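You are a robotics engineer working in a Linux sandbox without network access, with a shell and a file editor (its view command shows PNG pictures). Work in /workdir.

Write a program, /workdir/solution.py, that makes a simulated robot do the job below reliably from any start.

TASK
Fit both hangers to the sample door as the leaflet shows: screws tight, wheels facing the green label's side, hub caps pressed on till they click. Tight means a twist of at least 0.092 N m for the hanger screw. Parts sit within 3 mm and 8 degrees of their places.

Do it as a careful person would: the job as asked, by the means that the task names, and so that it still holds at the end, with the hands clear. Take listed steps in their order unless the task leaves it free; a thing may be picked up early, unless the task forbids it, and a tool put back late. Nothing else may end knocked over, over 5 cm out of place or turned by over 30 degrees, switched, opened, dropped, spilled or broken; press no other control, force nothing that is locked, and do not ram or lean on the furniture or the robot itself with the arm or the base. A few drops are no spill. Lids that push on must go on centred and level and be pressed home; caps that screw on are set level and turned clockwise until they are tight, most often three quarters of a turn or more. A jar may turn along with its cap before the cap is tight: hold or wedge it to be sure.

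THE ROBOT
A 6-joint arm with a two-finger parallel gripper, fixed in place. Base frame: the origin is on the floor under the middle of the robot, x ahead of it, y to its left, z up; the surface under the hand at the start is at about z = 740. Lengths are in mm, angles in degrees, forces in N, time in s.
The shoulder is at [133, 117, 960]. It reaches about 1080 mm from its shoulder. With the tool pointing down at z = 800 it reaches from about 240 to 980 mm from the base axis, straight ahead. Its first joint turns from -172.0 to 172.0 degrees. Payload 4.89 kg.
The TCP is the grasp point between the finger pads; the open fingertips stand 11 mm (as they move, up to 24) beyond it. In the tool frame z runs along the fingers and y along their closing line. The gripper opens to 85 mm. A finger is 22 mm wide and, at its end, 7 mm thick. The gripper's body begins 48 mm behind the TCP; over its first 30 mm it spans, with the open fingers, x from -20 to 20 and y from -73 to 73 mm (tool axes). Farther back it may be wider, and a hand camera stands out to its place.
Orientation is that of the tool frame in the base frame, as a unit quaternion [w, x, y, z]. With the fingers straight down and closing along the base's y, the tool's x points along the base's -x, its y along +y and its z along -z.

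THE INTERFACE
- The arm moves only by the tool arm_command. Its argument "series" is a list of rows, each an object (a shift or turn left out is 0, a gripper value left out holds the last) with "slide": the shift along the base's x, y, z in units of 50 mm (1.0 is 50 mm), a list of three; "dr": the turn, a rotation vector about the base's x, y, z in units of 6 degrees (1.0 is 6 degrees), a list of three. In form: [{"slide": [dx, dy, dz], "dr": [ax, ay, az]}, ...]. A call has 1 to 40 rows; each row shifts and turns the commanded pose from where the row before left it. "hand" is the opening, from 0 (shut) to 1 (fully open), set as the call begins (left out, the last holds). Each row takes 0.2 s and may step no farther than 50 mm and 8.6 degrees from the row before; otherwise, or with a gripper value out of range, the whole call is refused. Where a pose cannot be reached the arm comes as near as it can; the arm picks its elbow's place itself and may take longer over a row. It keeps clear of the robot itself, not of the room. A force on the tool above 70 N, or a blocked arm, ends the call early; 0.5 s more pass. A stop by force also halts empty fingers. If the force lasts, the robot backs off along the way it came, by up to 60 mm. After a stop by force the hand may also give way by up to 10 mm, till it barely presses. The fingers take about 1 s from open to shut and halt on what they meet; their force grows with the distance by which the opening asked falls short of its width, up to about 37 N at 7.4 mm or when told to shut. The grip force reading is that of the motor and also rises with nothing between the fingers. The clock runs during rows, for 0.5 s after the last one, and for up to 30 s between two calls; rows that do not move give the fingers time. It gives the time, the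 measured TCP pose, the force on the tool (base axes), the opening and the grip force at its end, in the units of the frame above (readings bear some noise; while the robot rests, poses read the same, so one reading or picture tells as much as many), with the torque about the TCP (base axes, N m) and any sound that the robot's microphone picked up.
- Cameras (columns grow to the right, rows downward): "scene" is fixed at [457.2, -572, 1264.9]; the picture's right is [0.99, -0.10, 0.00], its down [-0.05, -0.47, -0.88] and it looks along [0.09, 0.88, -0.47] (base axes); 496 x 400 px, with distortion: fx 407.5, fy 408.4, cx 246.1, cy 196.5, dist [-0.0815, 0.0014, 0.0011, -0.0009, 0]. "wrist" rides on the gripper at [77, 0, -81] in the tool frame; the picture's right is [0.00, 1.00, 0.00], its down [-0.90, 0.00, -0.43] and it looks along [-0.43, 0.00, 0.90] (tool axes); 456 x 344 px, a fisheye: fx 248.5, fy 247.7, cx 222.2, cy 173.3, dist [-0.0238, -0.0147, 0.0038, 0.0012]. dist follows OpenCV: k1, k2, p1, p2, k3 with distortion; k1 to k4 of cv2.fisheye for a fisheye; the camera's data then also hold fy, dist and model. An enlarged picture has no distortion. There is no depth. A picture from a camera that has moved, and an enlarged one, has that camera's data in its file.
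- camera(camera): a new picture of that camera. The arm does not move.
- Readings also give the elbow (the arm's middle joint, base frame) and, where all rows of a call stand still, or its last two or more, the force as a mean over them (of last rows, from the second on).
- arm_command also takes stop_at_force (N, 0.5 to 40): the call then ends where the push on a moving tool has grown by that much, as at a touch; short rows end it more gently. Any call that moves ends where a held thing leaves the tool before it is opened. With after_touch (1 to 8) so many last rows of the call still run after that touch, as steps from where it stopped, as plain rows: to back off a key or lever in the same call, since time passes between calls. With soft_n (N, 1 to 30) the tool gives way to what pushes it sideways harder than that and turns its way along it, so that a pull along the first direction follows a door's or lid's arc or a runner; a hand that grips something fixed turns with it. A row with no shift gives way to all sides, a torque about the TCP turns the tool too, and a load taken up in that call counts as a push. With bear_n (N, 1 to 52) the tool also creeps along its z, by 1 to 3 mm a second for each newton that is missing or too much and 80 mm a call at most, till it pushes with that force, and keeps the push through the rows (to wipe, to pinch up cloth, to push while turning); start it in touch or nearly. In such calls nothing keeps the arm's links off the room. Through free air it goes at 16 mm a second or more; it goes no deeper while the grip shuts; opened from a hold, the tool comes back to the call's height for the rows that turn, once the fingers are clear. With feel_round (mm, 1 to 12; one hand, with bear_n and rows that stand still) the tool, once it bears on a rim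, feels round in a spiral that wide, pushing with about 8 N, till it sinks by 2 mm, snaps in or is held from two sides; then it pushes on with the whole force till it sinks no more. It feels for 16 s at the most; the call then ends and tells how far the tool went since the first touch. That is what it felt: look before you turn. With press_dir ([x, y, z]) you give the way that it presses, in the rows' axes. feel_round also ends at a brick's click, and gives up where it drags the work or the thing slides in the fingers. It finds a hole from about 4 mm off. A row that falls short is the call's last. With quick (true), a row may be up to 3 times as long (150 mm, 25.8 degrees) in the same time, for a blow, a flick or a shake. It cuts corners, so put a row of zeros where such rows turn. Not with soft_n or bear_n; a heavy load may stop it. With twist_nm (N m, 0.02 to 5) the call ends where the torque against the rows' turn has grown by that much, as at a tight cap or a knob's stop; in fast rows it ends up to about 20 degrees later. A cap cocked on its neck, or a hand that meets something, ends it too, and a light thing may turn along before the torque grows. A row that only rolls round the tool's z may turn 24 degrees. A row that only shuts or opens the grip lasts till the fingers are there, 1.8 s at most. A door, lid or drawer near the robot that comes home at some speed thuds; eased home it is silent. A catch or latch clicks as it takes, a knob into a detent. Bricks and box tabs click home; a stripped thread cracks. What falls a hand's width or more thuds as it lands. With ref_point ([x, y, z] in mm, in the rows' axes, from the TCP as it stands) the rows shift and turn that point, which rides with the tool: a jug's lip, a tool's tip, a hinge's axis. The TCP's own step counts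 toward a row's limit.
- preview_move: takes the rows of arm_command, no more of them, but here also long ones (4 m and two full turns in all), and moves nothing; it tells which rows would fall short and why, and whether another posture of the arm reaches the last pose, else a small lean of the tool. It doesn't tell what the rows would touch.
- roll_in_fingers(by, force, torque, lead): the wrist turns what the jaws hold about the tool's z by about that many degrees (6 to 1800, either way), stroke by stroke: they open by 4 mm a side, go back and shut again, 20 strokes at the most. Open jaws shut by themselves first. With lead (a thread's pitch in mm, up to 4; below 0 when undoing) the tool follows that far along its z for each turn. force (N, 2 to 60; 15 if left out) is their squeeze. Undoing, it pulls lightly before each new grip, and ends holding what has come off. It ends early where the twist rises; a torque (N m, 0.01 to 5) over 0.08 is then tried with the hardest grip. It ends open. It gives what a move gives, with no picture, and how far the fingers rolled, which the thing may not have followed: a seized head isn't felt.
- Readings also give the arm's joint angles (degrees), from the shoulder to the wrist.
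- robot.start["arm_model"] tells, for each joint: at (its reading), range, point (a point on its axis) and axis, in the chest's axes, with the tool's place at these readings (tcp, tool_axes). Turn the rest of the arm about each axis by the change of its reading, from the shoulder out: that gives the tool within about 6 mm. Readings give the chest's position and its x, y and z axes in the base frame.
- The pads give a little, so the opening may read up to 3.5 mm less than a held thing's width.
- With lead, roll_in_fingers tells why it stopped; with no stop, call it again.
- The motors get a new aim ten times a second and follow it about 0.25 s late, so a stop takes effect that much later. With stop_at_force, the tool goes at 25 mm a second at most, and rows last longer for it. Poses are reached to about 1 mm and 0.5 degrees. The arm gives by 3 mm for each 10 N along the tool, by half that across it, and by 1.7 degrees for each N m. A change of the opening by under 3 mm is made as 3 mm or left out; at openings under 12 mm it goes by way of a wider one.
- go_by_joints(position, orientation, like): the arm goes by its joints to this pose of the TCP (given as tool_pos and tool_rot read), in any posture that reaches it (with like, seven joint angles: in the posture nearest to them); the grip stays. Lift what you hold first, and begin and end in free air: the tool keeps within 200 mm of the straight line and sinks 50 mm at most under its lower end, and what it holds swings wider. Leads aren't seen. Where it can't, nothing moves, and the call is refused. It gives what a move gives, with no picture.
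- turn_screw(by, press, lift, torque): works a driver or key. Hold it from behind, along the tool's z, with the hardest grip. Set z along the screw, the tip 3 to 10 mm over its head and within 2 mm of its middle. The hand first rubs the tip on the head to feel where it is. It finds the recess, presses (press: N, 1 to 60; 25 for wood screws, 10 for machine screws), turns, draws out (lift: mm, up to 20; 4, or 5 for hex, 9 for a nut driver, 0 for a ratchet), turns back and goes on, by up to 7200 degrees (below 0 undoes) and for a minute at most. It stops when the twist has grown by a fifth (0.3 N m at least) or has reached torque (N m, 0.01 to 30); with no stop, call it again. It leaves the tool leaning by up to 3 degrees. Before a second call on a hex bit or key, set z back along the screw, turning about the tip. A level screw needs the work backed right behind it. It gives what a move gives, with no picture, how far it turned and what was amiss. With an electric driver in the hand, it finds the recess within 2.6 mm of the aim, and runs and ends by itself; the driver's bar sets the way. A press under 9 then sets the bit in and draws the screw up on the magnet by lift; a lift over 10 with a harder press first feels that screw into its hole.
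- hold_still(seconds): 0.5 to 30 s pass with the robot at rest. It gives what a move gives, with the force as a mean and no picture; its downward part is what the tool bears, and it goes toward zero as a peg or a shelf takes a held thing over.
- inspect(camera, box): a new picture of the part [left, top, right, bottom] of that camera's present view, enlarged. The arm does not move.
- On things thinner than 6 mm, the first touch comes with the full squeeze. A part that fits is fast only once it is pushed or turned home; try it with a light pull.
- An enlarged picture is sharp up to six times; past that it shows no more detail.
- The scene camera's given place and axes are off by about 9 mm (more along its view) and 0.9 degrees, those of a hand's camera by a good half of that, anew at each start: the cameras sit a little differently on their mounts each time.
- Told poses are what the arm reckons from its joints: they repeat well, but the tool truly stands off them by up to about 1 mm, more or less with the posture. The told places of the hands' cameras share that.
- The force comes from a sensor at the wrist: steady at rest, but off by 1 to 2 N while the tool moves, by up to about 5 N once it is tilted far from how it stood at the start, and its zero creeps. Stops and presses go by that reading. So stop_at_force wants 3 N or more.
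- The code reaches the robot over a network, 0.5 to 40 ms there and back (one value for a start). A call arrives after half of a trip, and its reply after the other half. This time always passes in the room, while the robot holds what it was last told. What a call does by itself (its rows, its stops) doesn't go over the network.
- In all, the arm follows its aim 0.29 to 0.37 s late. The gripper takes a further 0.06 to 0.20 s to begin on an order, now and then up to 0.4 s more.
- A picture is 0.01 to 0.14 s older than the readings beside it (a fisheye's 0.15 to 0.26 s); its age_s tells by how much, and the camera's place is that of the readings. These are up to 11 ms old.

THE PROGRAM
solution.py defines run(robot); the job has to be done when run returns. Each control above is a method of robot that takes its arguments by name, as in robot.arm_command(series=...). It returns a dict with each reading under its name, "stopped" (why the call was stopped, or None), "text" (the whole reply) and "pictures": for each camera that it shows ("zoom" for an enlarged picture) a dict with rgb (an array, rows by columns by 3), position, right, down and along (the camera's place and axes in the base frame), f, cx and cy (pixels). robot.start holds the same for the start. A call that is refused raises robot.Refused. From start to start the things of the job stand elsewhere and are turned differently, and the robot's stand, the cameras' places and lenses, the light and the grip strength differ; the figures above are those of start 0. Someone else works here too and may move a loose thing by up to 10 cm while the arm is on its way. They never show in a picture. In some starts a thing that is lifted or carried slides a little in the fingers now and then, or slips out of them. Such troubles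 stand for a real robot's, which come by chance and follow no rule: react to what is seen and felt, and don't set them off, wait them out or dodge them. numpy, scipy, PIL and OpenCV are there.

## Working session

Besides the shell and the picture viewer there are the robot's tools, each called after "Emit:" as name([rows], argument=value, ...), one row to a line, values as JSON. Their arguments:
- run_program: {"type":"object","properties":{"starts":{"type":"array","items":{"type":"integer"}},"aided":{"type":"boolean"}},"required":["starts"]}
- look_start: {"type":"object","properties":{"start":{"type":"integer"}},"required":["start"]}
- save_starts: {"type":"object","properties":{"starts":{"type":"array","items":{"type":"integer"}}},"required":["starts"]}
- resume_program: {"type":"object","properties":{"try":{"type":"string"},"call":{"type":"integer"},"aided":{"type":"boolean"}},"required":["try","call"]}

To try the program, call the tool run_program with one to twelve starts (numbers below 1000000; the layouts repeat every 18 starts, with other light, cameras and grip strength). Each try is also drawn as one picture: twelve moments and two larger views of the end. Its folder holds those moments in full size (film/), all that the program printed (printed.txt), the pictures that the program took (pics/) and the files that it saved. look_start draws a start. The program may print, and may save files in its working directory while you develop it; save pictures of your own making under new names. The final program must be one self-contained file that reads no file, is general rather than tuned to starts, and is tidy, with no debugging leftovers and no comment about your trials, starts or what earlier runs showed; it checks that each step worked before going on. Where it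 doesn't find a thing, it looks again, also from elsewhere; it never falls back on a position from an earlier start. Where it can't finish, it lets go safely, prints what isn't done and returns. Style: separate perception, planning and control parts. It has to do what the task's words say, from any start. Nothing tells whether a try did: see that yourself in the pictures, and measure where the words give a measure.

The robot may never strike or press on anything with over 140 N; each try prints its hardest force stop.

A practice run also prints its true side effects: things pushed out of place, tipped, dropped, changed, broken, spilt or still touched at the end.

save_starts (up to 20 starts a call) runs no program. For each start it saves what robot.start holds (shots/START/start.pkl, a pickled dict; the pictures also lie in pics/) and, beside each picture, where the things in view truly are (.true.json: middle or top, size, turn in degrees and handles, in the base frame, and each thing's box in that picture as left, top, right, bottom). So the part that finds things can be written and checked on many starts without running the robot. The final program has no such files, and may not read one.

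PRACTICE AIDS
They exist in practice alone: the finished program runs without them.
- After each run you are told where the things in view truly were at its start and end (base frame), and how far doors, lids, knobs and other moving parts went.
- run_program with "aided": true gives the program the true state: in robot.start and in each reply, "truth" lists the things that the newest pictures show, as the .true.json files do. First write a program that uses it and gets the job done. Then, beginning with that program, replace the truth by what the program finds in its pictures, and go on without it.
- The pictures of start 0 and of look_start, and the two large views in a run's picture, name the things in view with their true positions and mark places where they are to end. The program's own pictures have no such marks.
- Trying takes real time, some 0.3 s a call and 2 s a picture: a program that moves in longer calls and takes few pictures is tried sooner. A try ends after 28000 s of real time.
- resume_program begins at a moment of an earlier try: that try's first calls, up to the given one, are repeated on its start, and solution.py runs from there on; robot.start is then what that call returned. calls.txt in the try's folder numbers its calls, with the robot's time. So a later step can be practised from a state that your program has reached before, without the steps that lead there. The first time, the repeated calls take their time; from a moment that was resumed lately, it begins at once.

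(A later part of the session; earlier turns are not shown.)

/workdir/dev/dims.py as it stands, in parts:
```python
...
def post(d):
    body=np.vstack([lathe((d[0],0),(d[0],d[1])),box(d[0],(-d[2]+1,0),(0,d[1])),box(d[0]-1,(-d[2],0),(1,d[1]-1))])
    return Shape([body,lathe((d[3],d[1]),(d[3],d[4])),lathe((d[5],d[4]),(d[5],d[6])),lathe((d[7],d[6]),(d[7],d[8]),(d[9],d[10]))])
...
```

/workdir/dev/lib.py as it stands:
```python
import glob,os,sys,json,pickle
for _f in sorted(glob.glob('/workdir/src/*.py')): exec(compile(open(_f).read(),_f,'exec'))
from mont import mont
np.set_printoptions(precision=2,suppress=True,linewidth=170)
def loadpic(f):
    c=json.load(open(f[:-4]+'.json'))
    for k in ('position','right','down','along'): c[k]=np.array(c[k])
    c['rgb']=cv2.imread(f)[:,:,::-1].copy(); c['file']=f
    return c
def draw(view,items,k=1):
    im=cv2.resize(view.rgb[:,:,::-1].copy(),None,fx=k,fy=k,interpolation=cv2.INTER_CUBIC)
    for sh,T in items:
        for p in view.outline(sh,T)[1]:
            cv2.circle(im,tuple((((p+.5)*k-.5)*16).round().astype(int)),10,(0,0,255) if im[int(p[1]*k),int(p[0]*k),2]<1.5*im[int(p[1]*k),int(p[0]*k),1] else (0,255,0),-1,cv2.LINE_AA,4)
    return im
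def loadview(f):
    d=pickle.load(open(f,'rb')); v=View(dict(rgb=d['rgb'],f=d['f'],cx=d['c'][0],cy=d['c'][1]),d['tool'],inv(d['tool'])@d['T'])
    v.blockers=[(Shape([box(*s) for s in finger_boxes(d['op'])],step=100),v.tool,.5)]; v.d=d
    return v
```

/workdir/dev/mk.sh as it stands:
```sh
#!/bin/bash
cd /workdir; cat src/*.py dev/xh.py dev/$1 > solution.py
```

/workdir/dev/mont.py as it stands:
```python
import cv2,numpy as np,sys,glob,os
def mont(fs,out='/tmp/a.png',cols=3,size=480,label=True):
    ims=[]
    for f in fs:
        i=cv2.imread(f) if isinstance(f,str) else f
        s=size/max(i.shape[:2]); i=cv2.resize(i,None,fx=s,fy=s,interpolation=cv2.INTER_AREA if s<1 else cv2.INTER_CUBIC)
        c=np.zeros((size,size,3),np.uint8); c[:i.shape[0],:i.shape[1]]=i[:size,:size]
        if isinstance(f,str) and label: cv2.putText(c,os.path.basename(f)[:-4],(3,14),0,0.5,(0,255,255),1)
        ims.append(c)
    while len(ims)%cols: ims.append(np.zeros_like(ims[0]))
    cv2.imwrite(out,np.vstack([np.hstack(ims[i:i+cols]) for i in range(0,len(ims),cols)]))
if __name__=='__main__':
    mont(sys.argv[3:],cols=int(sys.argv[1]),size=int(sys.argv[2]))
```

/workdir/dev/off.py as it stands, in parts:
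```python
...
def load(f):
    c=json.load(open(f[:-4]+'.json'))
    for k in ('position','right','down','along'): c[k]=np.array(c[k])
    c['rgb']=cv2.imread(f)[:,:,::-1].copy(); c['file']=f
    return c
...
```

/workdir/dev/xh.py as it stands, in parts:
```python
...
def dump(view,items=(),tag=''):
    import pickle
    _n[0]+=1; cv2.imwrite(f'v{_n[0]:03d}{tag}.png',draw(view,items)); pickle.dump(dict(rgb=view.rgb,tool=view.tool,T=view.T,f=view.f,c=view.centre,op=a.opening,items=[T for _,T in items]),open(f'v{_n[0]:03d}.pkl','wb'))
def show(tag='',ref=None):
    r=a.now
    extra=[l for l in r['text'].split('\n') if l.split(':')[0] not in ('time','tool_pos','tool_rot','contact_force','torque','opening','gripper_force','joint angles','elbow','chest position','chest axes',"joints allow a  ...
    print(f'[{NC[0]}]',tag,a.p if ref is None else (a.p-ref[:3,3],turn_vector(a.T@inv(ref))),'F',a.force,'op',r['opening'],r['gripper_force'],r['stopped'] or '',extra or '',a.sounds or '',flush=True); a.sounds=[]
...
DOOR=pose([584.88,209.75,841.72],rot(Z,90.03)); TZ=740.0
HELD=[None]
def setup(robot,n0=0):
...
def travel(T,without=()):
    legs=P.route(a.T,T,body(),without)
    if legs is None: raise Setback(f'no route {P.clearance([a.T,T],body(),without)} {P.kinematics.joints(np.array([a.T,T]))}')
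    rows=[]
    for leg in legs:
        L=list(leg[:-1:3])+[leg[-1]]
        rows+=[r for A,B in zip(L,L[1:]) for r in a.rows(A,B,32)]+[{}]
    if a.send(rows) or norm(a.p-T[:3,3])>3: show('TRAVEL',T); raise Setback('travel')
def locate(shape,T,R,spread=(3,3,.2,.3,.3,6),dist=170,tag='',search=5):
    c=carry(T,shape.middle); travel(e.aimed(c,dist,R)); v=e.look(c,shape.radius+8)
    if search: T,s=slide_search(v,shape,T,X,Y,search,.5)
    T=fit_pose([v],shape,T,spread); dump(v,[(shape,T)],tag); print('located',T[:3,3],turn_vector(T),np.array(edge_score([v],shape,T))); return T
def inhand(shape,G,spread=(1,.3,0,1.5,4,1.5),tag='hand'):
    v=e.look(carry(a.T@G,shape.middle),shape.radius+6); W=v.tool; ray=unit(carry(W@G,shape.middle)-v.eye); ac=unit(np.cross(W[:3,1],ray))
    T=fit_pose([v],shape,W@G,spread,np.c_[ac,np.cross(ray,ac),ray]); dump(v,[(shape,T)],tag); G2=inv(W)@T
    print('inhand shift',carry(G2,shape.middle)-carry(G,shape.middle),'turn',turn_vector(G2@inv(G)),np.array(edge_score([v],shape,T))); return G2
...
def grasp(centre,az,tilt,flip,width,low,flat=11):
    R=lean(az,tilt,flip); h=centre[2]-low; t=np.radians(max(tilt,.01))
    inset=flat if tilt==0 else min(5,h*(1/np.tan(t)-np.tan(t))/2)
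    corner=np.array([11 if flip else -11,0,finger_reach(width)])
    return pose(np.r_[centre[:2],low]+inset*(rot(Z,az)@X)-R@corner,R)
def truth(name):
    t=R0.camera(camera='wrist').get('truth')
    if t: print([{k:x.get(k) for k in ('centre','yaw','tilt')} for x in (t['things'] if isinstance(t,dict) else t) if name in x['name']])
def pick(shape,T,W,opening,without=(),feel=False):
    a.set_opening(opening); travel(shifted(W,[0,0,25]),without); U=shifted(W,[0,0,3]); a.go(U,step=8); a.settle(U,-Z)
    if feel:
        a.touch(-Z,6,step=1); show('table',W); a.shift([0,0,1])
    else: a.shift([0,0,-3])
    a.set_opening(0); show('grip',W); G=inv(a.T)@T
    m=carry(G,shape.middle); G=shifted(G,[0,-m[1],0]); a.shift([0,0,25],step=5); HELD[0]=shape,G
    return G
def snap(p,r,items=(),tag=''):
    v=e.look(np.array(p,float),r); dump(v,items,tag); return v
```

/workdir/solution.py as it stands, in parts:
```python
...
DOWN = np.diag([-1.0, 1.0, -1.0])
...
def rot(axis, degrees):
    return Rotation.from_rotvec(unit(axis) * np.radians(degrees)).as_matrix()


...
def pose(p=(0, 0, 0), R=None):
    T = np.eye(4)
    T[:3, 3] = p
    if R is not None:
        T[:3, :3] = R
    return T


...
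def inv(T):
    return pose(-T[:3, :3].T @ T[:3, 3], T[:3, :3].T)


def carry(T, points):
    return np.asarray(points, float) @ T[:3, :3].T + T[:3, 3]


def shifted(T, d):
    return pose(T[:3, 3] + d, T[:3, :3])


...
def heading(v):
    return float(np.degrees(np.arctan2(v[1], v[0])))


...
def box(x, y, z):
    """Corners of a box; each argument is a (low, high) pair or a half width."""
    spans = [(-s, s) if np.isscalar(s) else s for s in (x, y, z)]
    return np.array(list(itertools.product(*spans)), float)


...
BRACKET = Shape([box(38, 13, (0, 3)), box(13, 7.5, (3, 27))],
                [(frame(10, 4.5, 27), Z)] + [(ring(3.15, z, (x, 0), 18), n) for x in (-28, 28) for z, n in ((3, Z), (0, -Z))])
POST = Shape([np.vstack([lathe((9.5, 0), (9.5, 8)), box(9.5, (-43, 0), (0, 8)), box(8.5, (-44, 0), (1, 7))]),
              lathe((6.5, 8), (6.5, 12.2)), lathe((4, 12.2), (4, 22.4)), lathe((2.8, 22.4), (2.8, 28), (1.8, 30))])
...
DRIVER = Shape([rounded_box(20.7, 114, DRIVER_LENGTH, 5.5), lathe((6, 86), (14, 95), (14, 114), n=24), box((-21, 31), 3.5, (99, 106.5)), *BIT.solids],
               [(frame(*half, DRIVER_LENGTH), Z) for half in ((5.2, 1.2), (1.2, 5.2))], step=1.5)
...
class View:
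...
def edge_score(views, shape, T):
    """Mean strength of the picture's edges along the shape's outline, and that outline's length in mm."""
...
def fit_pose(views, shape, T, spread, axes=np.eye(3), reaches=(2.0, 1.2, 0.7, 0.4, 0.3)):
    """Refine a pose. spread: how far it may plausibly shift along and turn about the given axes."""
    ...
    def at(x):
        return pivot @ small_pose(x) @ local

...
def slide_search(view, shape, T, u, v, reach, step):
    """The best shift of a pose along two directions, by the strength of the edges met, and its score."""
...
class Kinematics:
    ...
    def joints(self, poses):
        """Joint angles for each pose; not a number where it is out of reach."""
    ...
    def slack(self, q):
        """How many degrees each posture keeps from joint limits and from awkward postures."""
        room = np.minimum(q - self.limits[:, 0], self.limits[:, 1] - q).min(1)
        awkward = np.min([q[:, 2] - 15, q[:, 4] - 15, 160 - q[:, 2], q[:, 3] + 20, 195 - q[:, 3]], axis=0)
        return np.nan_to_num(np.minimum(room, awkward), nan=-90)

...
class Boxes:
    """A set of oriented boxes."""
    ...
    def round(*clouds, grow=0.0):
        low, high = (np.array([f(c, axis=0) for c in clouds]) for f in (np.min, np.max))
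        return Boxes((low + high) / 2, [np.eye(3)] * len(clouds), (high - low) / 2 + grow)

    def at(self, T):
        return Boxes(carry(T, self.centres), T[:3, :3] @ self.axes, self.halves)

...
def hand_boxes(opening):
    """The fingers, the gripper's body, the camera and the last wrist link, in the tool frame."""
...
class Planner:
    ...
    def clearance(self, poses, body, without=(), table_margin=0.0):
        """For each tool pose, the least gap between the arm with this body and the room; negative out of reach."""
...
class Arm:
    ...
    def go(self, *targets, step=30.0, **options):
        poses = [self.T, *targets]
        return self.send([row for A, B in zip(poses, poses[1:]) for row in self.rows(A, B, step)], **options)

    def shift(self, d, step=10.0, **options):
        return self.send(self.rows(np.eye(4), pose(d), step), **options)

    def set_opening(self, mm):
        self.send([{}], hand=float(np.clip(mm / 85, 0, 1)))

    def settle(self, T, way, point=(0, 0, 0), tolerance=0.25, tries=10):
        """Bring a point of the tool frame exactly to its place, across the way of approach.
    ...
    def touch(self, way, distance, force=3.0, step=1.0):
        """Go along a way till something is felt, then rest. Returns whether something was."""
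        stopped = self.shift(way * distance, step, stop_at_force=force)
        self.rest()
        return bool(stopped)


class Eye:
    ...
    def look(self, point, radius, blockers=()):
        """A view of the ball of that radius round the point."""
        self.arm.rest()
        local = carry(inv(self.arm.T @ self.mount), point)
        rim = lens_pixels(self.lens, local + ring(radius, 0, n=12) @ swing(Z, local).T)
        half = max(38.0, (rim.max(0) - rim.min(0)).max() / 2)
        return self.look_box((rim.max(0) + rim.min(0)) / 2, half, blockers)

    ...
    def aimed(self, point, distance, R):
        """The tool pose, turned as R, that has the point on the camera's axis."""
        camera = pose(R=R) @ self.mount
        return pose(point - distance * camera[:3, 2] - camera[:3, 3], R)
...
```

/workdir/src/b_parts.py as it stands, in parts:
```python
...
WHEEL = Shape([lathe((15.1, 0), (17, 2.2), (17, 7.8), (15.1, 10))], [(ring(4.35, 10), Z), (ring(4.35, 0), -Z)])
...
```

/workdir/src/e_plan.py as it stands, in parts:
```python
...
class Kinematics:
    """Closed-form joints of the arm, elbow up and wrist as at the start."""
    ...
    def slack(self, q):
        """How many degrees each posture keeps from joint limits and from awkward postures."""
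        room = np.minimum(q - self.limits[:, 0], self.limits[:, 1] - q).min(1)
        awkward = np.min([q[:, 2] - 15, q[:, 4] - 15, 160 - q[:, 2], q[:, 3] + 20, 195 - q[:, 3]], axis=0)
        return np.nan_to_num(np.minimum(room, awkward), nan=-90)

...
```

View /tmp/a.png

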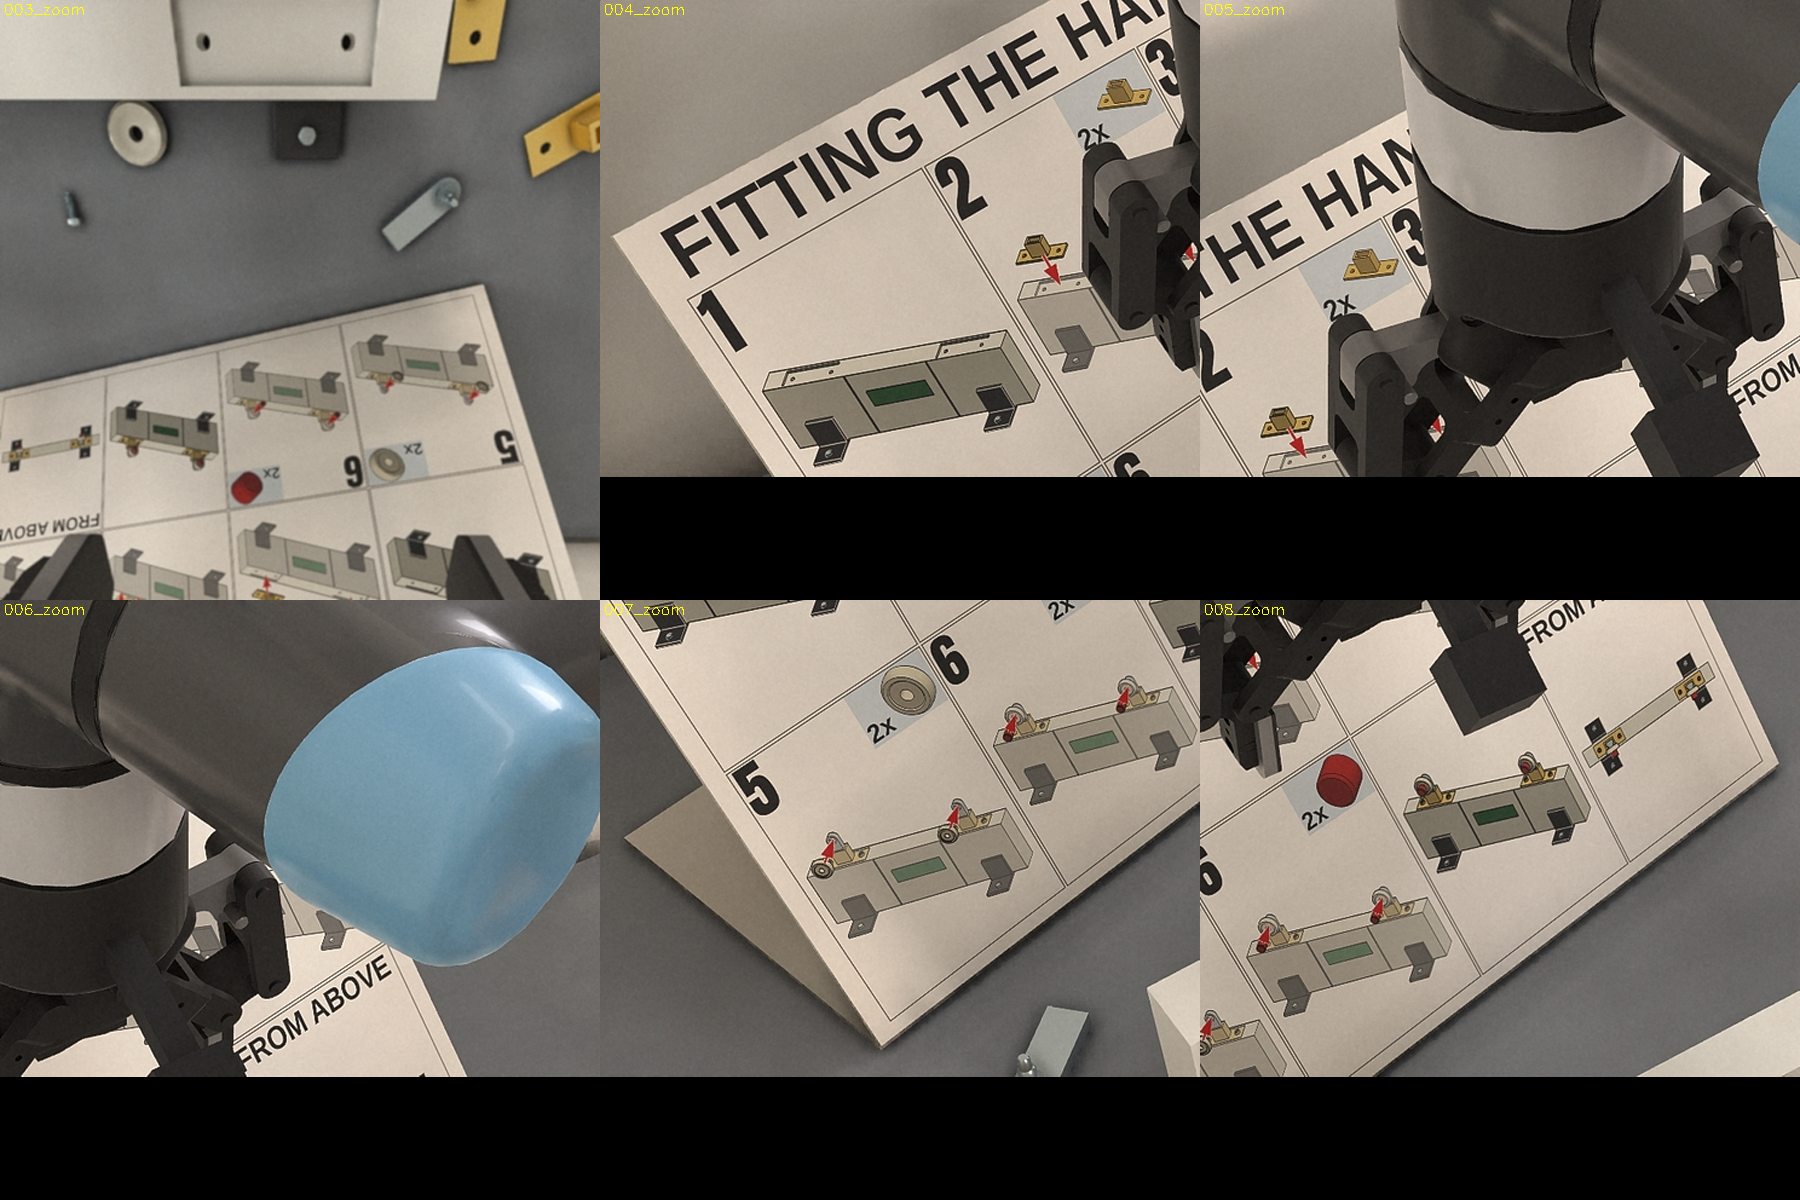

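```bash
cd /workdir; cat runs/027_start2/solution.py | tail -32; cat >> dev/xh.py <<'E'
def fitted():
    for k in (115,-115): P.things[f'b{k}']=Boxes.round(*BRACKET.solids).at(DOOR@pose([k,0,0]))
POSTR=pose(R=np.c_[-X,Z,Y])
E
cat > dev/x11.py <<'E'
def run(robot):
    setup(robot,262); fitted(); show('start')
    W=pose([749.5,-75.7,951.1],rot(Z,-15)@DOWN); D=pose([750.05,-76.19,745.5],rot(Z,165)); G=inv(W)@D
    del P.things['driver']; P.things['tb']=Boxes.round(box(53,35,(0,70))).at(pose([750,-76,TZ],rot(Z,-105)))
    HELD[0]=DRIVER,G
    U=shifted(W,[0,0,64.5+8]); travel(U); a.settle(U,-Z,G[:3,3]); show('over',U); snap([750,-76,810],20,[(DRIVER,a.T@G)])
    a.touch(-Z,80,force=5,step=3); show('in',W); print(a.now['torque'])
    a.set_opening(85); HELD[0]=None; a.shift([0,0,60]); truth('driver')
    P.things['driver']=Boxes.round(box(25,25,(70,226)),grow=3).at(pose([750,-76,TZ],rot(Z,-105)))
    for name,p,yaw,k in (('p2',[670,418],43,115),('p1',[509,154],47,-115)):
        a.set_opening(32); del P.things[name]
        c=np.array([*p,TZ+8]); travel(e.aimed(c,200,rot(Z,90)@DOWN)); v=e.look(c,45)
        T,s=max((slide_search(v,POST,pose([*p,TZ],rot(Z,az))@pose([0,17,0]),X,Y,5,.5) for az in range(0,360,6)),key=lambda r:r[1])
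        T=fit_pose([v],POST,T,(3,3,0,0,0,8)); dump(v,[(POST,T)]); print('post',T[:3,3],heading(T[:3,1]),np.array(edge_score([v],POST,T)))
        goal=DOOR@pose([k,-4,47])@POSTR; best=None
        for tilt in (30,38,45,52,60):
            for flip in (False,True):
                W=grasp(carry(T,[0,-3,4]),heading(T[:3,1]),tilt,flip,19,TZ+1.2); G=inv(W)@T
                Wp=goal@inv(G); c1=P.clearance([W],hand_boxes(30),table_margin=5)[0]; c2=P.clearance([Wp],hand_boxes(30)+hand_boxes(19))[0]
                sl=P.kinematics.slack(P.kinematics.joints(np.array([W,Wp]))); print(tilt,flip,round(c1,1),round(c2,1),sl)
                sc=min(c1,c2,5)-abs(tilt-45)/10-3*flip
                if best is None or sc>best[0]: best=sc,W
        G=pick(POST,T,best[1],30); inhand(POST,G,(.5,.3,0,1,4,1))
        W=goal@inv(G); travel(shifted(W,[0,0,24+8])); inhand(POST,G,(.5,.3,0,1,4,1))
        U=shifted(W,[0,0,24+2]); a.go(U); a.settle(U,-Z,carry(G,[0,-44,4])); show('settled',U); br=(BRACKET,DOOR@pose([k,0,0]))
        snap(carry(goal,[0,-10,4]),35,[(POST,a.T@G),br])
        for i in range(3):
            a.touch(-Z,a.p[2]-W[2,3]+2,force=4+4*i); show('in',W); print(a.now['torque'])
        snap(carry(goal,[0,-10,4]),35,[(POST,a.T@G),br])
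        a.set_opening(30); HELD[0]=None; a.shift(-a.T[:3,2]*45,step=8); snap(carry(goal,[0,-10,4]),35,[(POST,goal),br]); truth('post'); show('done')
        P.things[name]=Boxes.round(*POST.solids).at(goal)
E
dev/mk.sh x11.py
```

```text
    return pose([p[0],p[1],TZ+3.35],rot(Z,az)@rot(Y,82))@pose([0,0,6])
def find_screw(p,R=DOWN):
    c=np.array([*p,TZ+3]); travel(e.aimed(c,170,R)); v=e.look(c,20)
    T,s=max((slide_search(v,SCREW,lying(p,az),X,Y,5,.5) for az in range(0,360,8)),key=lambda r:r[1])
    T=fit_pose([v],SCREW,T,(3,3,.1,.3,.3,8)); dump(v,[(SCREW,T)]); print('screw',T[:3,3],heading(T[:3,2]),np.array(edge_score([v],SCREW,T))); return T
def grasp(centre,az,tilt,flip,width,low,flat=11):
    R=lean(az,tilt,flip); h=centre[2]-low; t=np.radians(max(tilt,.01))
    inset=flat if tilt==0 else min(5,h*(1/np.tan(t)-np.tan(t))/2)
    corner=np.array([11 if flip else -11,0,finger_reach(width)])
    return pose(np.r_[centre[:2],low]+inset*(rot(Z,az)@X)-R@corner,R)
def truth(name):
    t=R0.camera(camera='wrist').get('truth')
    if t: print([{k:x.get(k) for k in ('centre','yaw','tilt')} for x in (t['things'] if isinstance(t,dict) else t) if name in x['name']])
def pick(shape,T,W,opening,without=(),feel=False):
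    a.set_opening(opening); travel(shifted(W,[0,0,25]),without); U=shifted(W,[0,0,3]); a.go(U,step=8); a.settle(U,-Z)
    if feel:
        a.touch(-Z,6,step=1); show('table',W); a.shift([0,0,1])
    else: a.shift([0,0,-3])
    a.set_opening(0); show('grip',W); G=inv(a.T)@T
    m=carry(G,shape.middle); G=shifted(G,[0,-m[1],0]); a.shift([0,0,25],step=5); HELD[0]=shape,G
    return G
def snap(p,r,items=(),tag=''):
    v=e.look(np.array(p,float),r); dump(v,items,tag); return v
def run(robot):
    setup(robot,242)
    for k in (115,-115): P.things[f'b{k}']=Boxes.round(*BRACKET.solids,box(35,6,(3,21))).at(DOOR@pose([k,0,0]))
    P.things['driver']=Boxes.round(box(53,35,(0,70))).at(pose([750,-76,TZ],rot(Z,-105)))
    W=pose([749.5,-75.7,951.1],rot(Z,-15)@DOWN); G=inv(W)@pose([750.05,-76.19,745.5],rot(Z,165)); HELD[0]=DRIVER,G
    for hx,kw in ((143,dict(by=3600,press=10,torque=.15,lift=4)),(87,dict(by=3600,press=15,lift=0,torque=1)),(-87,dict(by=7200,press=20,torque=.3,lift=4))):
        head=carry(DOOR,[hx,0,19.4]); U=pose(head+[0,0,6]-DOWN@G[:3,3],DOWN); travel(shifted(U,[0,0,20])); a.go(U,step=8); a.settle(U,-Z,G[:3,3],.5); show('over',U)
        print(a.call('turn_screw',**kw)['text']); show('after',U); a.shift([0,0,30]); truth('hanger screw')
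    show('end')
```

Emit:
resume_program(try="runs/027_start2", call=262, aided=true)

```text
start 2: the program crashed; ended at 506 s after 70 calls; force stops 0; side effects: hg post2 is still touched; picture: runs/029_start2/film.png
truly, at the start (base frame, mm): hanger bracket middle [555.0, 429.0, 753.0], turned 4.0 degrees; axle post middle [670.0, 418.0, 755.0], turned 43.0 degrees; nylon wheel middle [405.0, -31.0, 745.0], turned 131.0 degrees; hanger bracket middle [620.0, 513.0, 753.0], turned -60.0 degrees; axle post middle [509.0, 154.0, 755.0], turned 47.0 degrees; hanger screw middle [384.0, 55.0, 743.0], turned 45.0 degrees; hanger screw middle [409.0, 87.0, 743.0], turned 139.0 degrees; hub cap middle [513.0, 31.0, 745.0], turned -68.0 degrees; hanger screw middle [449.0, 111.0, 744.0], turned -75.0 degrees; hub cap middle [376.0, 253.0, 745.0], turned -39.0 degrees; electric cross screwdriver middle [749.0, -76.0, 899.0], turned -105.0 degrees; screw block middle [520.0, -60.0, 750.0], turned -90.0 degrees; way bar (green end pushed in: it drives in; red: o middle [744.0, -74.0, 848.0], slid to 5.0 (shut -5.0, open 5.0); rubber door stop middle [535.0, -260.0, 750.0], turned -90.0 degrees; tool block middle [750.0, -76.0, 775.0], turned -105.0 degrees; pull handle middle [660.0, -260.0, 750.0], turned -2.0 degrees
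truly, at the end (base frame, mm): hanger bracket middle [585.0, 95.0, 855.0], turned -90.0 degrees; axle post middle [574.0, 325.0, 872.0], turned -90.0 degrees; nylon wheel middle [405.0, -31.0, 745.0], turned 131.0 degrees; hanger bracket middle [585.0, 325.0, 855.0], turned -90.0 degrees; axle post middle [509.0, 154.0, 780.0], turned 48.0 degrees; hanger screw middle [585.0, 123.0, 839.0], turned -106.0 degrees; hub cap middle [513.0, 31.0, 745.0], turned -68.0 degrees; hub cap middle [376.0, 253.0, 745.0], turned -39.0 degrees; screw block middle [520.0, -60.0, 750.0], turned -90.0 degrees; way bar (green end pushed in: it drives in; red: o middle [744.0, -75.0, 848.0], slid to 5.0 (shut -5.0, open 5.0); electric cross screwdriver shaft middle [749.0, -76.0, 795.0], turned to -6798.6 degrees (shut 0.0, open 360.0); tool block middle [749.0, -76.0, 775.0], turned -105.0 degrees; electric cross screwdriver middle [748.0, -76.0, 899.0], turned -105.0 degrees; hanger leaflet middle [864.0, 293.0, 873.0], turned -76.0 degrees; rubber door stop middle [535.0, -260.0, 750.0], turned -90.0 degrees
truly, parts that move: way bar (green end pushed in: it drives in; red: o slides from -5 (shut) to 5 (open) mm: 5 at the start, 5 to 5 on the way, 5 at the end; electric cross screwdriver shaft turns from 0 (shut) to 360 (open) degrees: -6772.9 at the start, -6798.6 to -6772.9 on the way, -6798.6 at the end
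urn [-0.26 -0.21  0.21] [  0.65 222.75]
inhand shift [-0.16  0.12 -0.1 ] turn [-0.29 -0.29  0.12] [  0.69 224.26]
[302] settled (array([ 0.28, -0.18, -0.17]), array([ 0.06, -0.11,  0.08])) F [ 0.9 -0.9 -1.6] op 18.8 33.0  ['stops so far: 3, the hardest at 78 N'] 
[306] in (array([ 0.48, -0.38, 23.13]), array([ 0.06, -0.11,  0.08])) F [ 0.16 -1.04 -1.48] op 18.8 33.1  ['stops so far: 3, the hardest at 78 N'] 
[0.05, -0.05, 0.02]
[308] in (array([ 0.18,  0.02, -0.27]), array([-0.05, -0.47,  0.04])) F [ 0.26 -0.95  5.37] op 18.8 32.4  ['stops so far: 3, the hardest at 78 N'] 
[-0.01, -0.14, 0.01]
[310] in (array([ 0.08,  0.02, -0.27]), array([-0.05, -0.73,  0.04])) F [ 0.29 -1.01  7.55] op 18.8 33.2  ['stops so far: 3, the hardest at 78 N'] 
[-0.04, -0.16, 0.01]
[{'centre': [574.0, 325.0, 872.0], 'yaw': -90.0, 'tilt': 90}, {'centre': [509.0, 154.0, 755.0], 'yaw': 47.0, 'tilt': 0}]
[316] done [530.9 324.4 921. ] F [ 0.66 -0.8  -1.47] op 30.0 0.0  ['stops so far: 3, the hardest at 78 N'] 
post [496.63 165.19 740.  ] 137.46256387195447 [  0.67 339.27]
30 False 6.8 -99.0 [ 13.22 -45.6 ]
30 True 6.8 -99.0 [ 13.22 -45.6 ]
38 False 6.7 -99.0 [  5.51 -27.22]
38 True 6.7 -99.0 [  5.51 -27.22]
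45 False -99.0 -99.0 [ -1.1  -11.16]
45 True -99.0 -99.0 [ -1.1  -11.16]
52 False -99.0 6.5 [-7.69  4.09]
52 True -99.0 -99.0 [-7.69  0.09]
60 False -99.0 8.2 [-15.55  20.12]
60 True -99.0 -99.0 [-15.55   0.14]
[329] grip (array([ 0.17, -0.11, -0.19]), array([-0.24,  0.16,  0.01])) F [-0.05 -0.74  0.44] op 18.8 33.2  ['stops so far: 3, the hardest at 78 N'] 
inhand shift [-0.09 -0.02 -0.06] turn [ 0.22 -0.09 -0.3 ] [  0.71 219.94]
Traceback (most recent call last):
  File "solution.py", line 864, in run
    W=goal@inv(G); travel(shifted(W,[0,0,24+8])); inhand(POST,G,(.5,.3,0,1,4,1))
                   ~~~~~~^^^^^^^^^^^^^^^^^^^^^^^
  File "solution.py", line 796, in travel
    if legs is None: raise Setback(f'no route {P.clearance([a.T,T],body(),without)} {P.kinematics.joints(np.array([a.T,T]))}')
                     ^^^^^^^^^^^^^^^^^^^^^^^^^^^^^^^^^^^^^^^^^^^^^^^^^^^^^^^^^^^^^^^^^^^^^^^^^^^^^^^^^^^^^^^^^^^^^^^^^^^^^^^^^
<run_path>.Setback: no route [ 25.08 -99.  ] [[  24.5    34.02  136.22  191.28  130.84 -121.  ]
 [  -7.04    9.86  143.73  198.31   84.82   -5.23]]
```

```bash
cd /workdir; head -32 runs/029_start2/printed.txt; python3 dev/mont.py 4 480 runs/029_start2/v*.png
```

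```text
[262] start [ 584.2  123.1 1082. ] F [-0.5 -0.3 -3.6] op 41.9 32.0  ['taken'] 
[266] over (array([ 0.1, -0.6,  0. ]), array([ 0.11, -0.01,  0.18])) F [ 0.3 -0.6 -3. ] op 41.9 32.9  ['stops so far: 3, the hardest at 78 N'] 
[270] in (array([-0.4, -0.6, -0.2]), array([ 0.08, -0.24,  0.18])) F [ 0.06 -0.34 -3.76] op 41.9 32.7  ['stops so far: 3, the hardest at 78 N'] 
[-0.01, -0.12, 0.0]
[{'centre': [748.0, -76.0, 899.0], 'yaw': -105.0, 'tilt': 1}, {'centre': [749.0, -76.0, 795.0], 'yaw': None, 'tilt': None}]
post [659.04 430.72 740.  ] 132.4669006164865 [  0.66 335.01]
30 False 2.6 -99.0 [ 50.3  -24.92]
30 True 2.6 -99.0 [ 50.3  -24.92]
38 False 6.4 -99.0 [ 42.19 -10.55]
38 True 6.4 -99.0 [ 42.19 -10.55]
45 False 6.7 4.7 [35.1   2.05]
45 True 6.7 4.7 [35.1   2.05]
52 False -4.2 6.5 [28.03 14.36]
52 True -5.4 6.5 [28.03 14.36]
60 False -1.3 8.2 [20.   27.88]
60 True -24.9 8.2 [20.   16.72]
[285] grip (array([0.47, 0.18, 0.01]), array([-0.18,  0.08, -0.07])) F [-0.18 -0.91  0.3 ] op 18.8 33.4  ['stops so far: 3, the hardest at 78 N'] 
inhand shift [-0.18  0.14 -0.12] turn [-0.26 -0.21  0.21] [  0.65 222.75]
inhand shift [-0.16  0.12 -0.1 ] turn [-0.29 -0.29  0.12] [  0.69 224.26]
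[302] settled (array([ 0.28, -0.18, -0.17]), array([ 0.06, -0.11,  0.08])) F [ 0.9 -0.9 -1.6] op 18.8 33.0  ['stops so far: 3, the hardest at 78 N'] 
[306] in (array([ 0.48, -0.38, 23.13]), array([ 0.06, -0.11,  0.08])) F [ 0.16 -1.04 -1.48] op 18.8 33.1  ['stops so far: 3, the hardest at 78 N'] 
[0.05, -0.05, 0.02]
[308] in (array([ 0.18,  0.02, -0.27]), array([-0.05, -0.47,  0.04])) F [ 0.26 -0.95  5.37] op 18.8 32.4  ['stops so far: 3, the hardest at 78 N'] 
[-0.01, -0.14, 0.01]
[310] in (array([ 0.08,  0.02, -0.27]), array([-0.05, -0.73,  0.04])) F [ 0.29 -1.01  7.55] op 18.8 33.2  ['stops so far: 3, the hardest at 78 N'] 
[-0.04, -0.16, 0.01]
[{'centre': [574.0, 325.0, 872.0], 'yaw': -90.0, 'tilt': 90}, {'centre': [509.0, 154.0, 755.0], 'yaw': 47.0, 'tilt': 0}]
[316] done [530.9 324.4 921. ] F [ 0.66 -0.8  -1.47] op 30.0 0.0  ['stops so far: 3, the hardest at 78 N'] 
post [496.63 165.19 740.  ] 137.46256387195447 [  0.67 339.27]
30 False 6.8 -99.0 [ 13.22 -45.6 ]
30 True 6.8 -99.0 [ 13.22 -45.6 ]
38 False 6.7 -99.0 [  5.51 -27.22]
```

View /tmp/a.png

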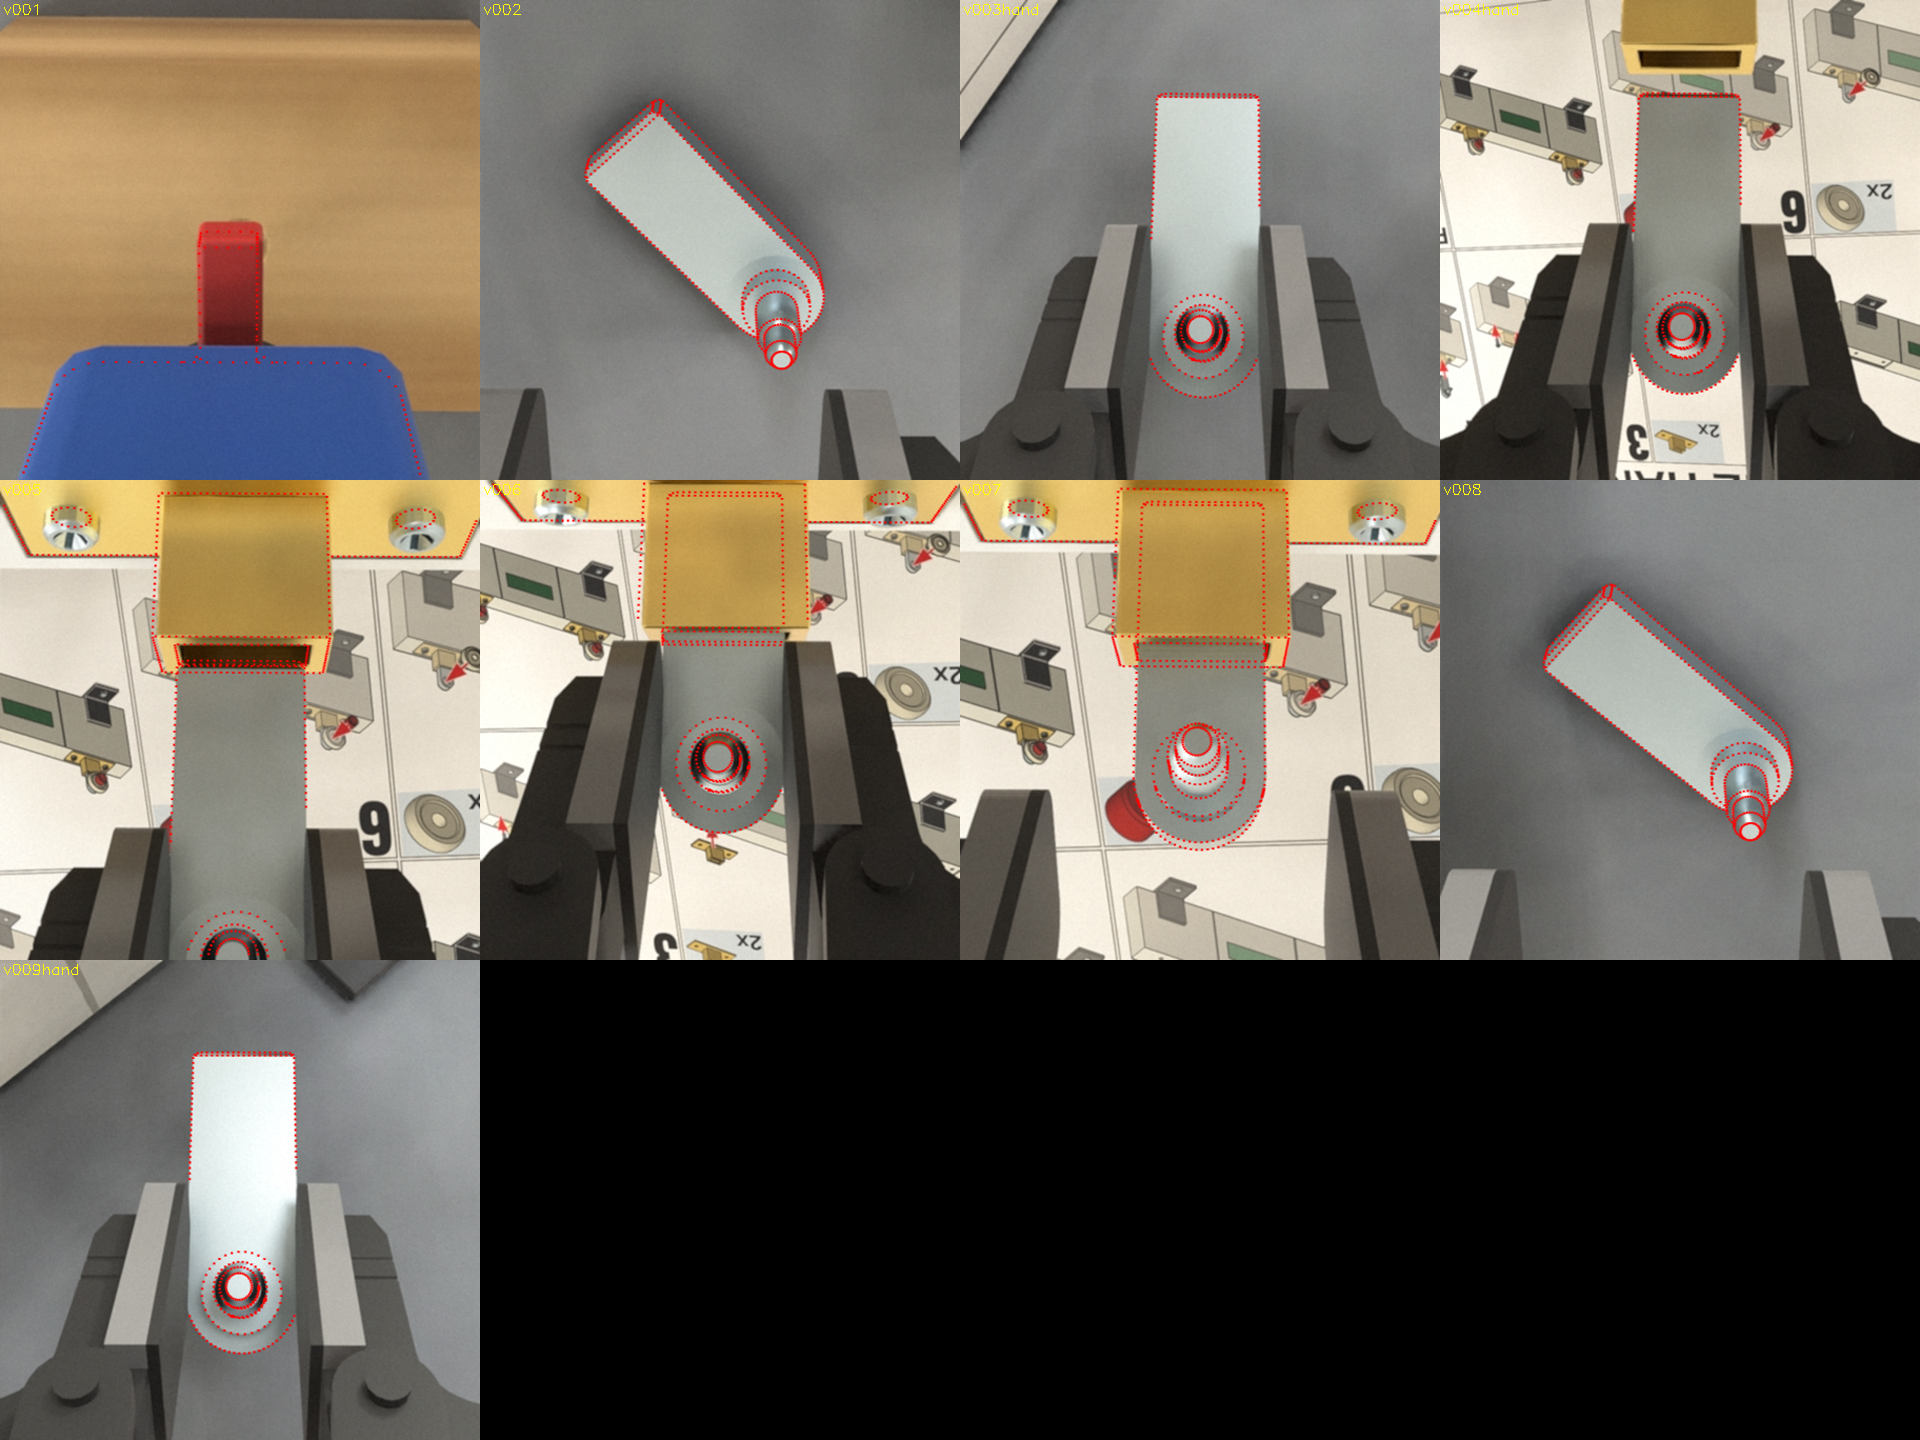

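```bash
cd /workdir/dev; cat > /tmp/t.py <<'E'
import sys; sys.path.insert(0,'/workdir/dev')
from lib import *
for s in range(18):
    st=pickle.load(open(f'/workdir/shots/{s}/start.pkl','rb')); K=Kinematics(st)
    th=[]
    for k in ('scene','wrist'): th+=json.load(open(f'/workdir/shots/{s}/pics/000_{k}.true.json'))['things']
    d={t['name'][:12]:(t['centre'],t.get('yaw')) for t in th}
    print(s,K.foot,st['tool_pos'],*[(k,d.get(k)) for k in ('screw block','tool block','hanger leafl')])
print(K.limits,K.hand,K.neck,K.upper,K.fore,K.offsets)
E
python3 /tmp/t.py
```

```text
0 [ 60.    0.1 960.1] [446.7, -84.4, 1041.3] ('screw block', ([620.0, -10.0, 750.0], -90.0)) ('tool block', None) ('hanger leafl', None)
1 [ 59.9  -0.1 959.9] [522.9, 156.8, 1032.5] ('screw block', ([670.0, 40.0, 750.0], -90.0)) ('tool block', None) ('hanger leafl', None)
2 [ 59.9  -0.2 960. ] [502.0, -90.1, 1067.5] ('screw block', ([520.0, -60.0, 750.0], -90.0)) ('tool block', ([750.0, -76.0, 775.0], -105.0)) ('hanger leafl', None)
3 [ 59.9   0.  959.9] [382.3, 420.8, 1073.5] ('screw block', None) ('tool block', None) ('hanger leafl', None)
4 [ 60.1   0.2 960. ] [557.5, -61.3, 1128.0] ('screw block', None) ('tool block', ([732.0, 109.0, 775.0], -69.0)) ('hanger leafl', None)
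5 [ 60.    0.1 960. ] [565.5, 19.0, 1069.1] ('screw block', None) ('tool block', None) ('hanger leafl', None)
6 [ 60.   -0.1 960. ] [431.6, 305.4, 1073.4] ('screw block', ([570.0, 90.0, 750.0], -90.0)) ('tool block', None) ('hanger leafl', None)
7 [ 59.9   0.1 960.1] [104.8, 484.3, 1131.7] ('screw block', None) ('tool block', None) ('hanger leafl', None)
8 [ 60.1  -0.2 960.1] [107.7, 563.3, 1114.3] ('screw block', None) ('tool block', None) ('hanger leafl', None)
9 [ 60.    0.  959.9] [203.0, 522.6, 1028.1] ('screw block', None) ('tool block', None) ('hanger leafl', None)
10 [ 59.9  -0.2 960. ] [322.0, 422.1, 1131.0] ('screw block', None) ('tool block', None) ('hanger leafl', None)
11 [ 59.9   0.1 960.1] [549.9, 106.4, 1076.3] ('screw block', ([620.0, 90.0, 750.0], -90.0)) ('tool block', ([762.0, 157.0, 775.0], -83.0)) ('hanger leafl', None)
12 [ 60.    0.  959.9] [547.4, -9.9, 1110.4] ('screw block', ([620.0, 140.0, 750.0], -90.0)) ('tool block', ([782.0, 104.0, 775.0], -94.0)) ('hanger leafl', None)
13 [ 60.1   0.  960. ] [487.6, -256.9, 1106.6] ('screw block', ([538.0, -410.0, 750.0], -135.0)) ('tool block', None) ('hanger leafl', None)
14 [ 60.1   0.  959.9] [351.5, 424.8, 1071.2] ('screw block', None) ('tool block', None) ('hanger leafl', None)
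15 [ 59.9   0.  960.2] [554.7, 79.1, 1032.5] ('screw block', ([570.0, 40.0, 750.0], -90.0)) ('tool block', ([688.0, -27.0, 775.0], -100.0)) ('hanger leafl', None)
16 [ 59.9  -0.1 959.8] [387.8, 400.6, 1073.1] ('screw block', None) ('tool block', None) ('hanger leafl', None)
17 [ 60.    0.  959.9] [560.0, -29.6, 1069.3] ('screw block', ([520.0, 90.0, 750.0], -90.0)) ('tool block', ([752.0, 104.0, 775.0], -61.0)) ('hanger leafl', None)
[[-170.  170.]
 [ -95.  112.]
 [   2.  164.]
 [ -66.  273.]
 [-170.  170.]
 [-175.  175.]] 242.03192 99.99516999999996 425.00757405858576 391.99886525888047 [  0.   137.97 137.97   6.97   7.07 134.03 133.98]
```

```bash
cd /workdir; sed -i 's/195 - q\[:, 3\]/250 - q[:, 3]/' src/e_plan.py
cat > dev/x12.py <<'E'
def plan(shape,T,centre,width,opening,goal,azs,tilts,spins,low=1.2,pref=45):
    best=None
    for tilt in tilts:
      for flip in (False,True):
        Ws=np.array([grasp(centre,az,tilt,flip,width,TZ+low) for az in azs]); c1=P.clearance(Ws,hand_boxes(opening),table_margin=5); s1=P.kinematics.slack(P.kinematics.joints(Ws))
        i=np.argmax(np.minimum(c1,5)+np.minimum(s1,60)/30); W=Ws[i]; TT=T
        if len(azs)>1: TT=pose(T[:3,3],rot(Z,azs[i]-90))
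        G=inv(W)@TT; Wp=goal@inv(G); c2=P.clearance([Wp],hand_boxes(opening)+hand_boxes(width))[0]; sl=P.kinematics.slack(P.kinematics.joints(Wp[None]))[0]
        print(tilt,flip,round(c1[i],1),round(c2,1),round(s1[i]),round(sl),end='; ')
        sc=min(c1[i],c2,2)-abs(tilt-pref)/10-3*flip
        if best is None or sc>best[0]: best=sc,W,TT
    print(); return best[1:]
def run(robot):
    setup(robot,316); fitted(); show('start')
    P.things['p2']=Boxes.round(*POST.solids).at(DOOR@pose([115,-4,47])@POSTR)
    for name,p,yaw,k in (('p1',[509,154],47,-115),):
        a.set_opening(30); del P.things[name]
        c=np.array([*p,TZ+8]); travel(e.aimed(c,200,rot(Z,90)@DOWN)); v=e.look(c,45)
        T,s=max((slide_search(v,POST,pose([*p,TZ],rot(Z,az))@pose([0,17,0]),X,Y,5,.5) for az in range(0,360,6)),key=lambda r:r[1])
        T=fit_pose([v],POST,T,(3,3,0,0,0,8))
        goal=DOOR@pose([k,-4,47])@POSTR
        W,T=plan(POST,T,carry(T,[0,-3,4]),19,30,goal,[heading(T[:3,1])],(38,45,52),0)
        G=pick(POST,T,W,30)
        W=goal@inv(G); travel(shifted(W,[0,0,24+8])); inhand(POST,G,(.5,.3,0,1,4,1))
        U=shifted(W,[0,0,24+2]); a.go(U); a.settle(U,-Z,carry(G,[0,-44,4])); show('settled',U); br=(BRACKET,DOOR@pose([k,0,0]))
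        for i in range(2):
            a.touch(-Z,a.p[2]-W[2,3]+2,force=6+4*i); show('in',W); print(a.now['torque'])
        a.set_opening(30); HELD[0]=None; a.shift(-a.T[:3,2]*45,step=8); snap(carry(goal,[0,-10,4]),35,[(POST,goal),br]); truth('post'); show('done')
        P.things[name]=Boxes.round(*POST.solids).at(goal)
    IN=-DOOR[:3,1]
    for p,k in (([405,-31],-115),([626,236],115)):
        a.set_opening(46); post=DOOR@pose([k,-4,47])@POSTR
        T=locate(WHEEL,pose([*p,TZ]),DOWN if p[0]<600 else rot(Z,90)@DOWN,(3,3,0,0,0,0),200)
        goal=post@pose([0,0,12.3])
        W,T=plan(WHEEL,T,carry(T,[0,0,5]),34,46,goal,range(0,360,15),(30,38,45),0,pref=38)
        G=pick(WHEEL,T,W,46); inhand(WHEEL,G,(.5,.3,0,1,4,1))
        W=goal@inv(G); travel(shifted(W,-IN*(18+10))); inhand(WHEEL,G,(.5,.3,0,1,4,1))
        U=shifted(W,-IN*(18+2)); a.go(U); a.settle(U,IN,G[:3,3]); show('settled',U); snap(goal[:3,3],25,[(WHEEL,a.T@G),(POST,post)])
        for i in range(2):
            a.touch(IN,(W[:3,3]-a.p)@IN+2,force=4+3*i); show('in',W); print(a.now['torque'])
        snap(goal[:3,3],25,[(WHEEL,a.T@G),(POST,post)])
        a.set_opening(46); HELD[0]=None; a.shift(-a.T[:3,2]*35,step=8); snap(goal[:3,3],25,[(WHEEL,goal),(POST,post)]); truth('wheel'); show('done')
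        P.things[f'w{k}']=Boxes.round(*WHEEL.solids).at(goal)
E
dev/mk.sh x12.py
```

```text
(no output)
```

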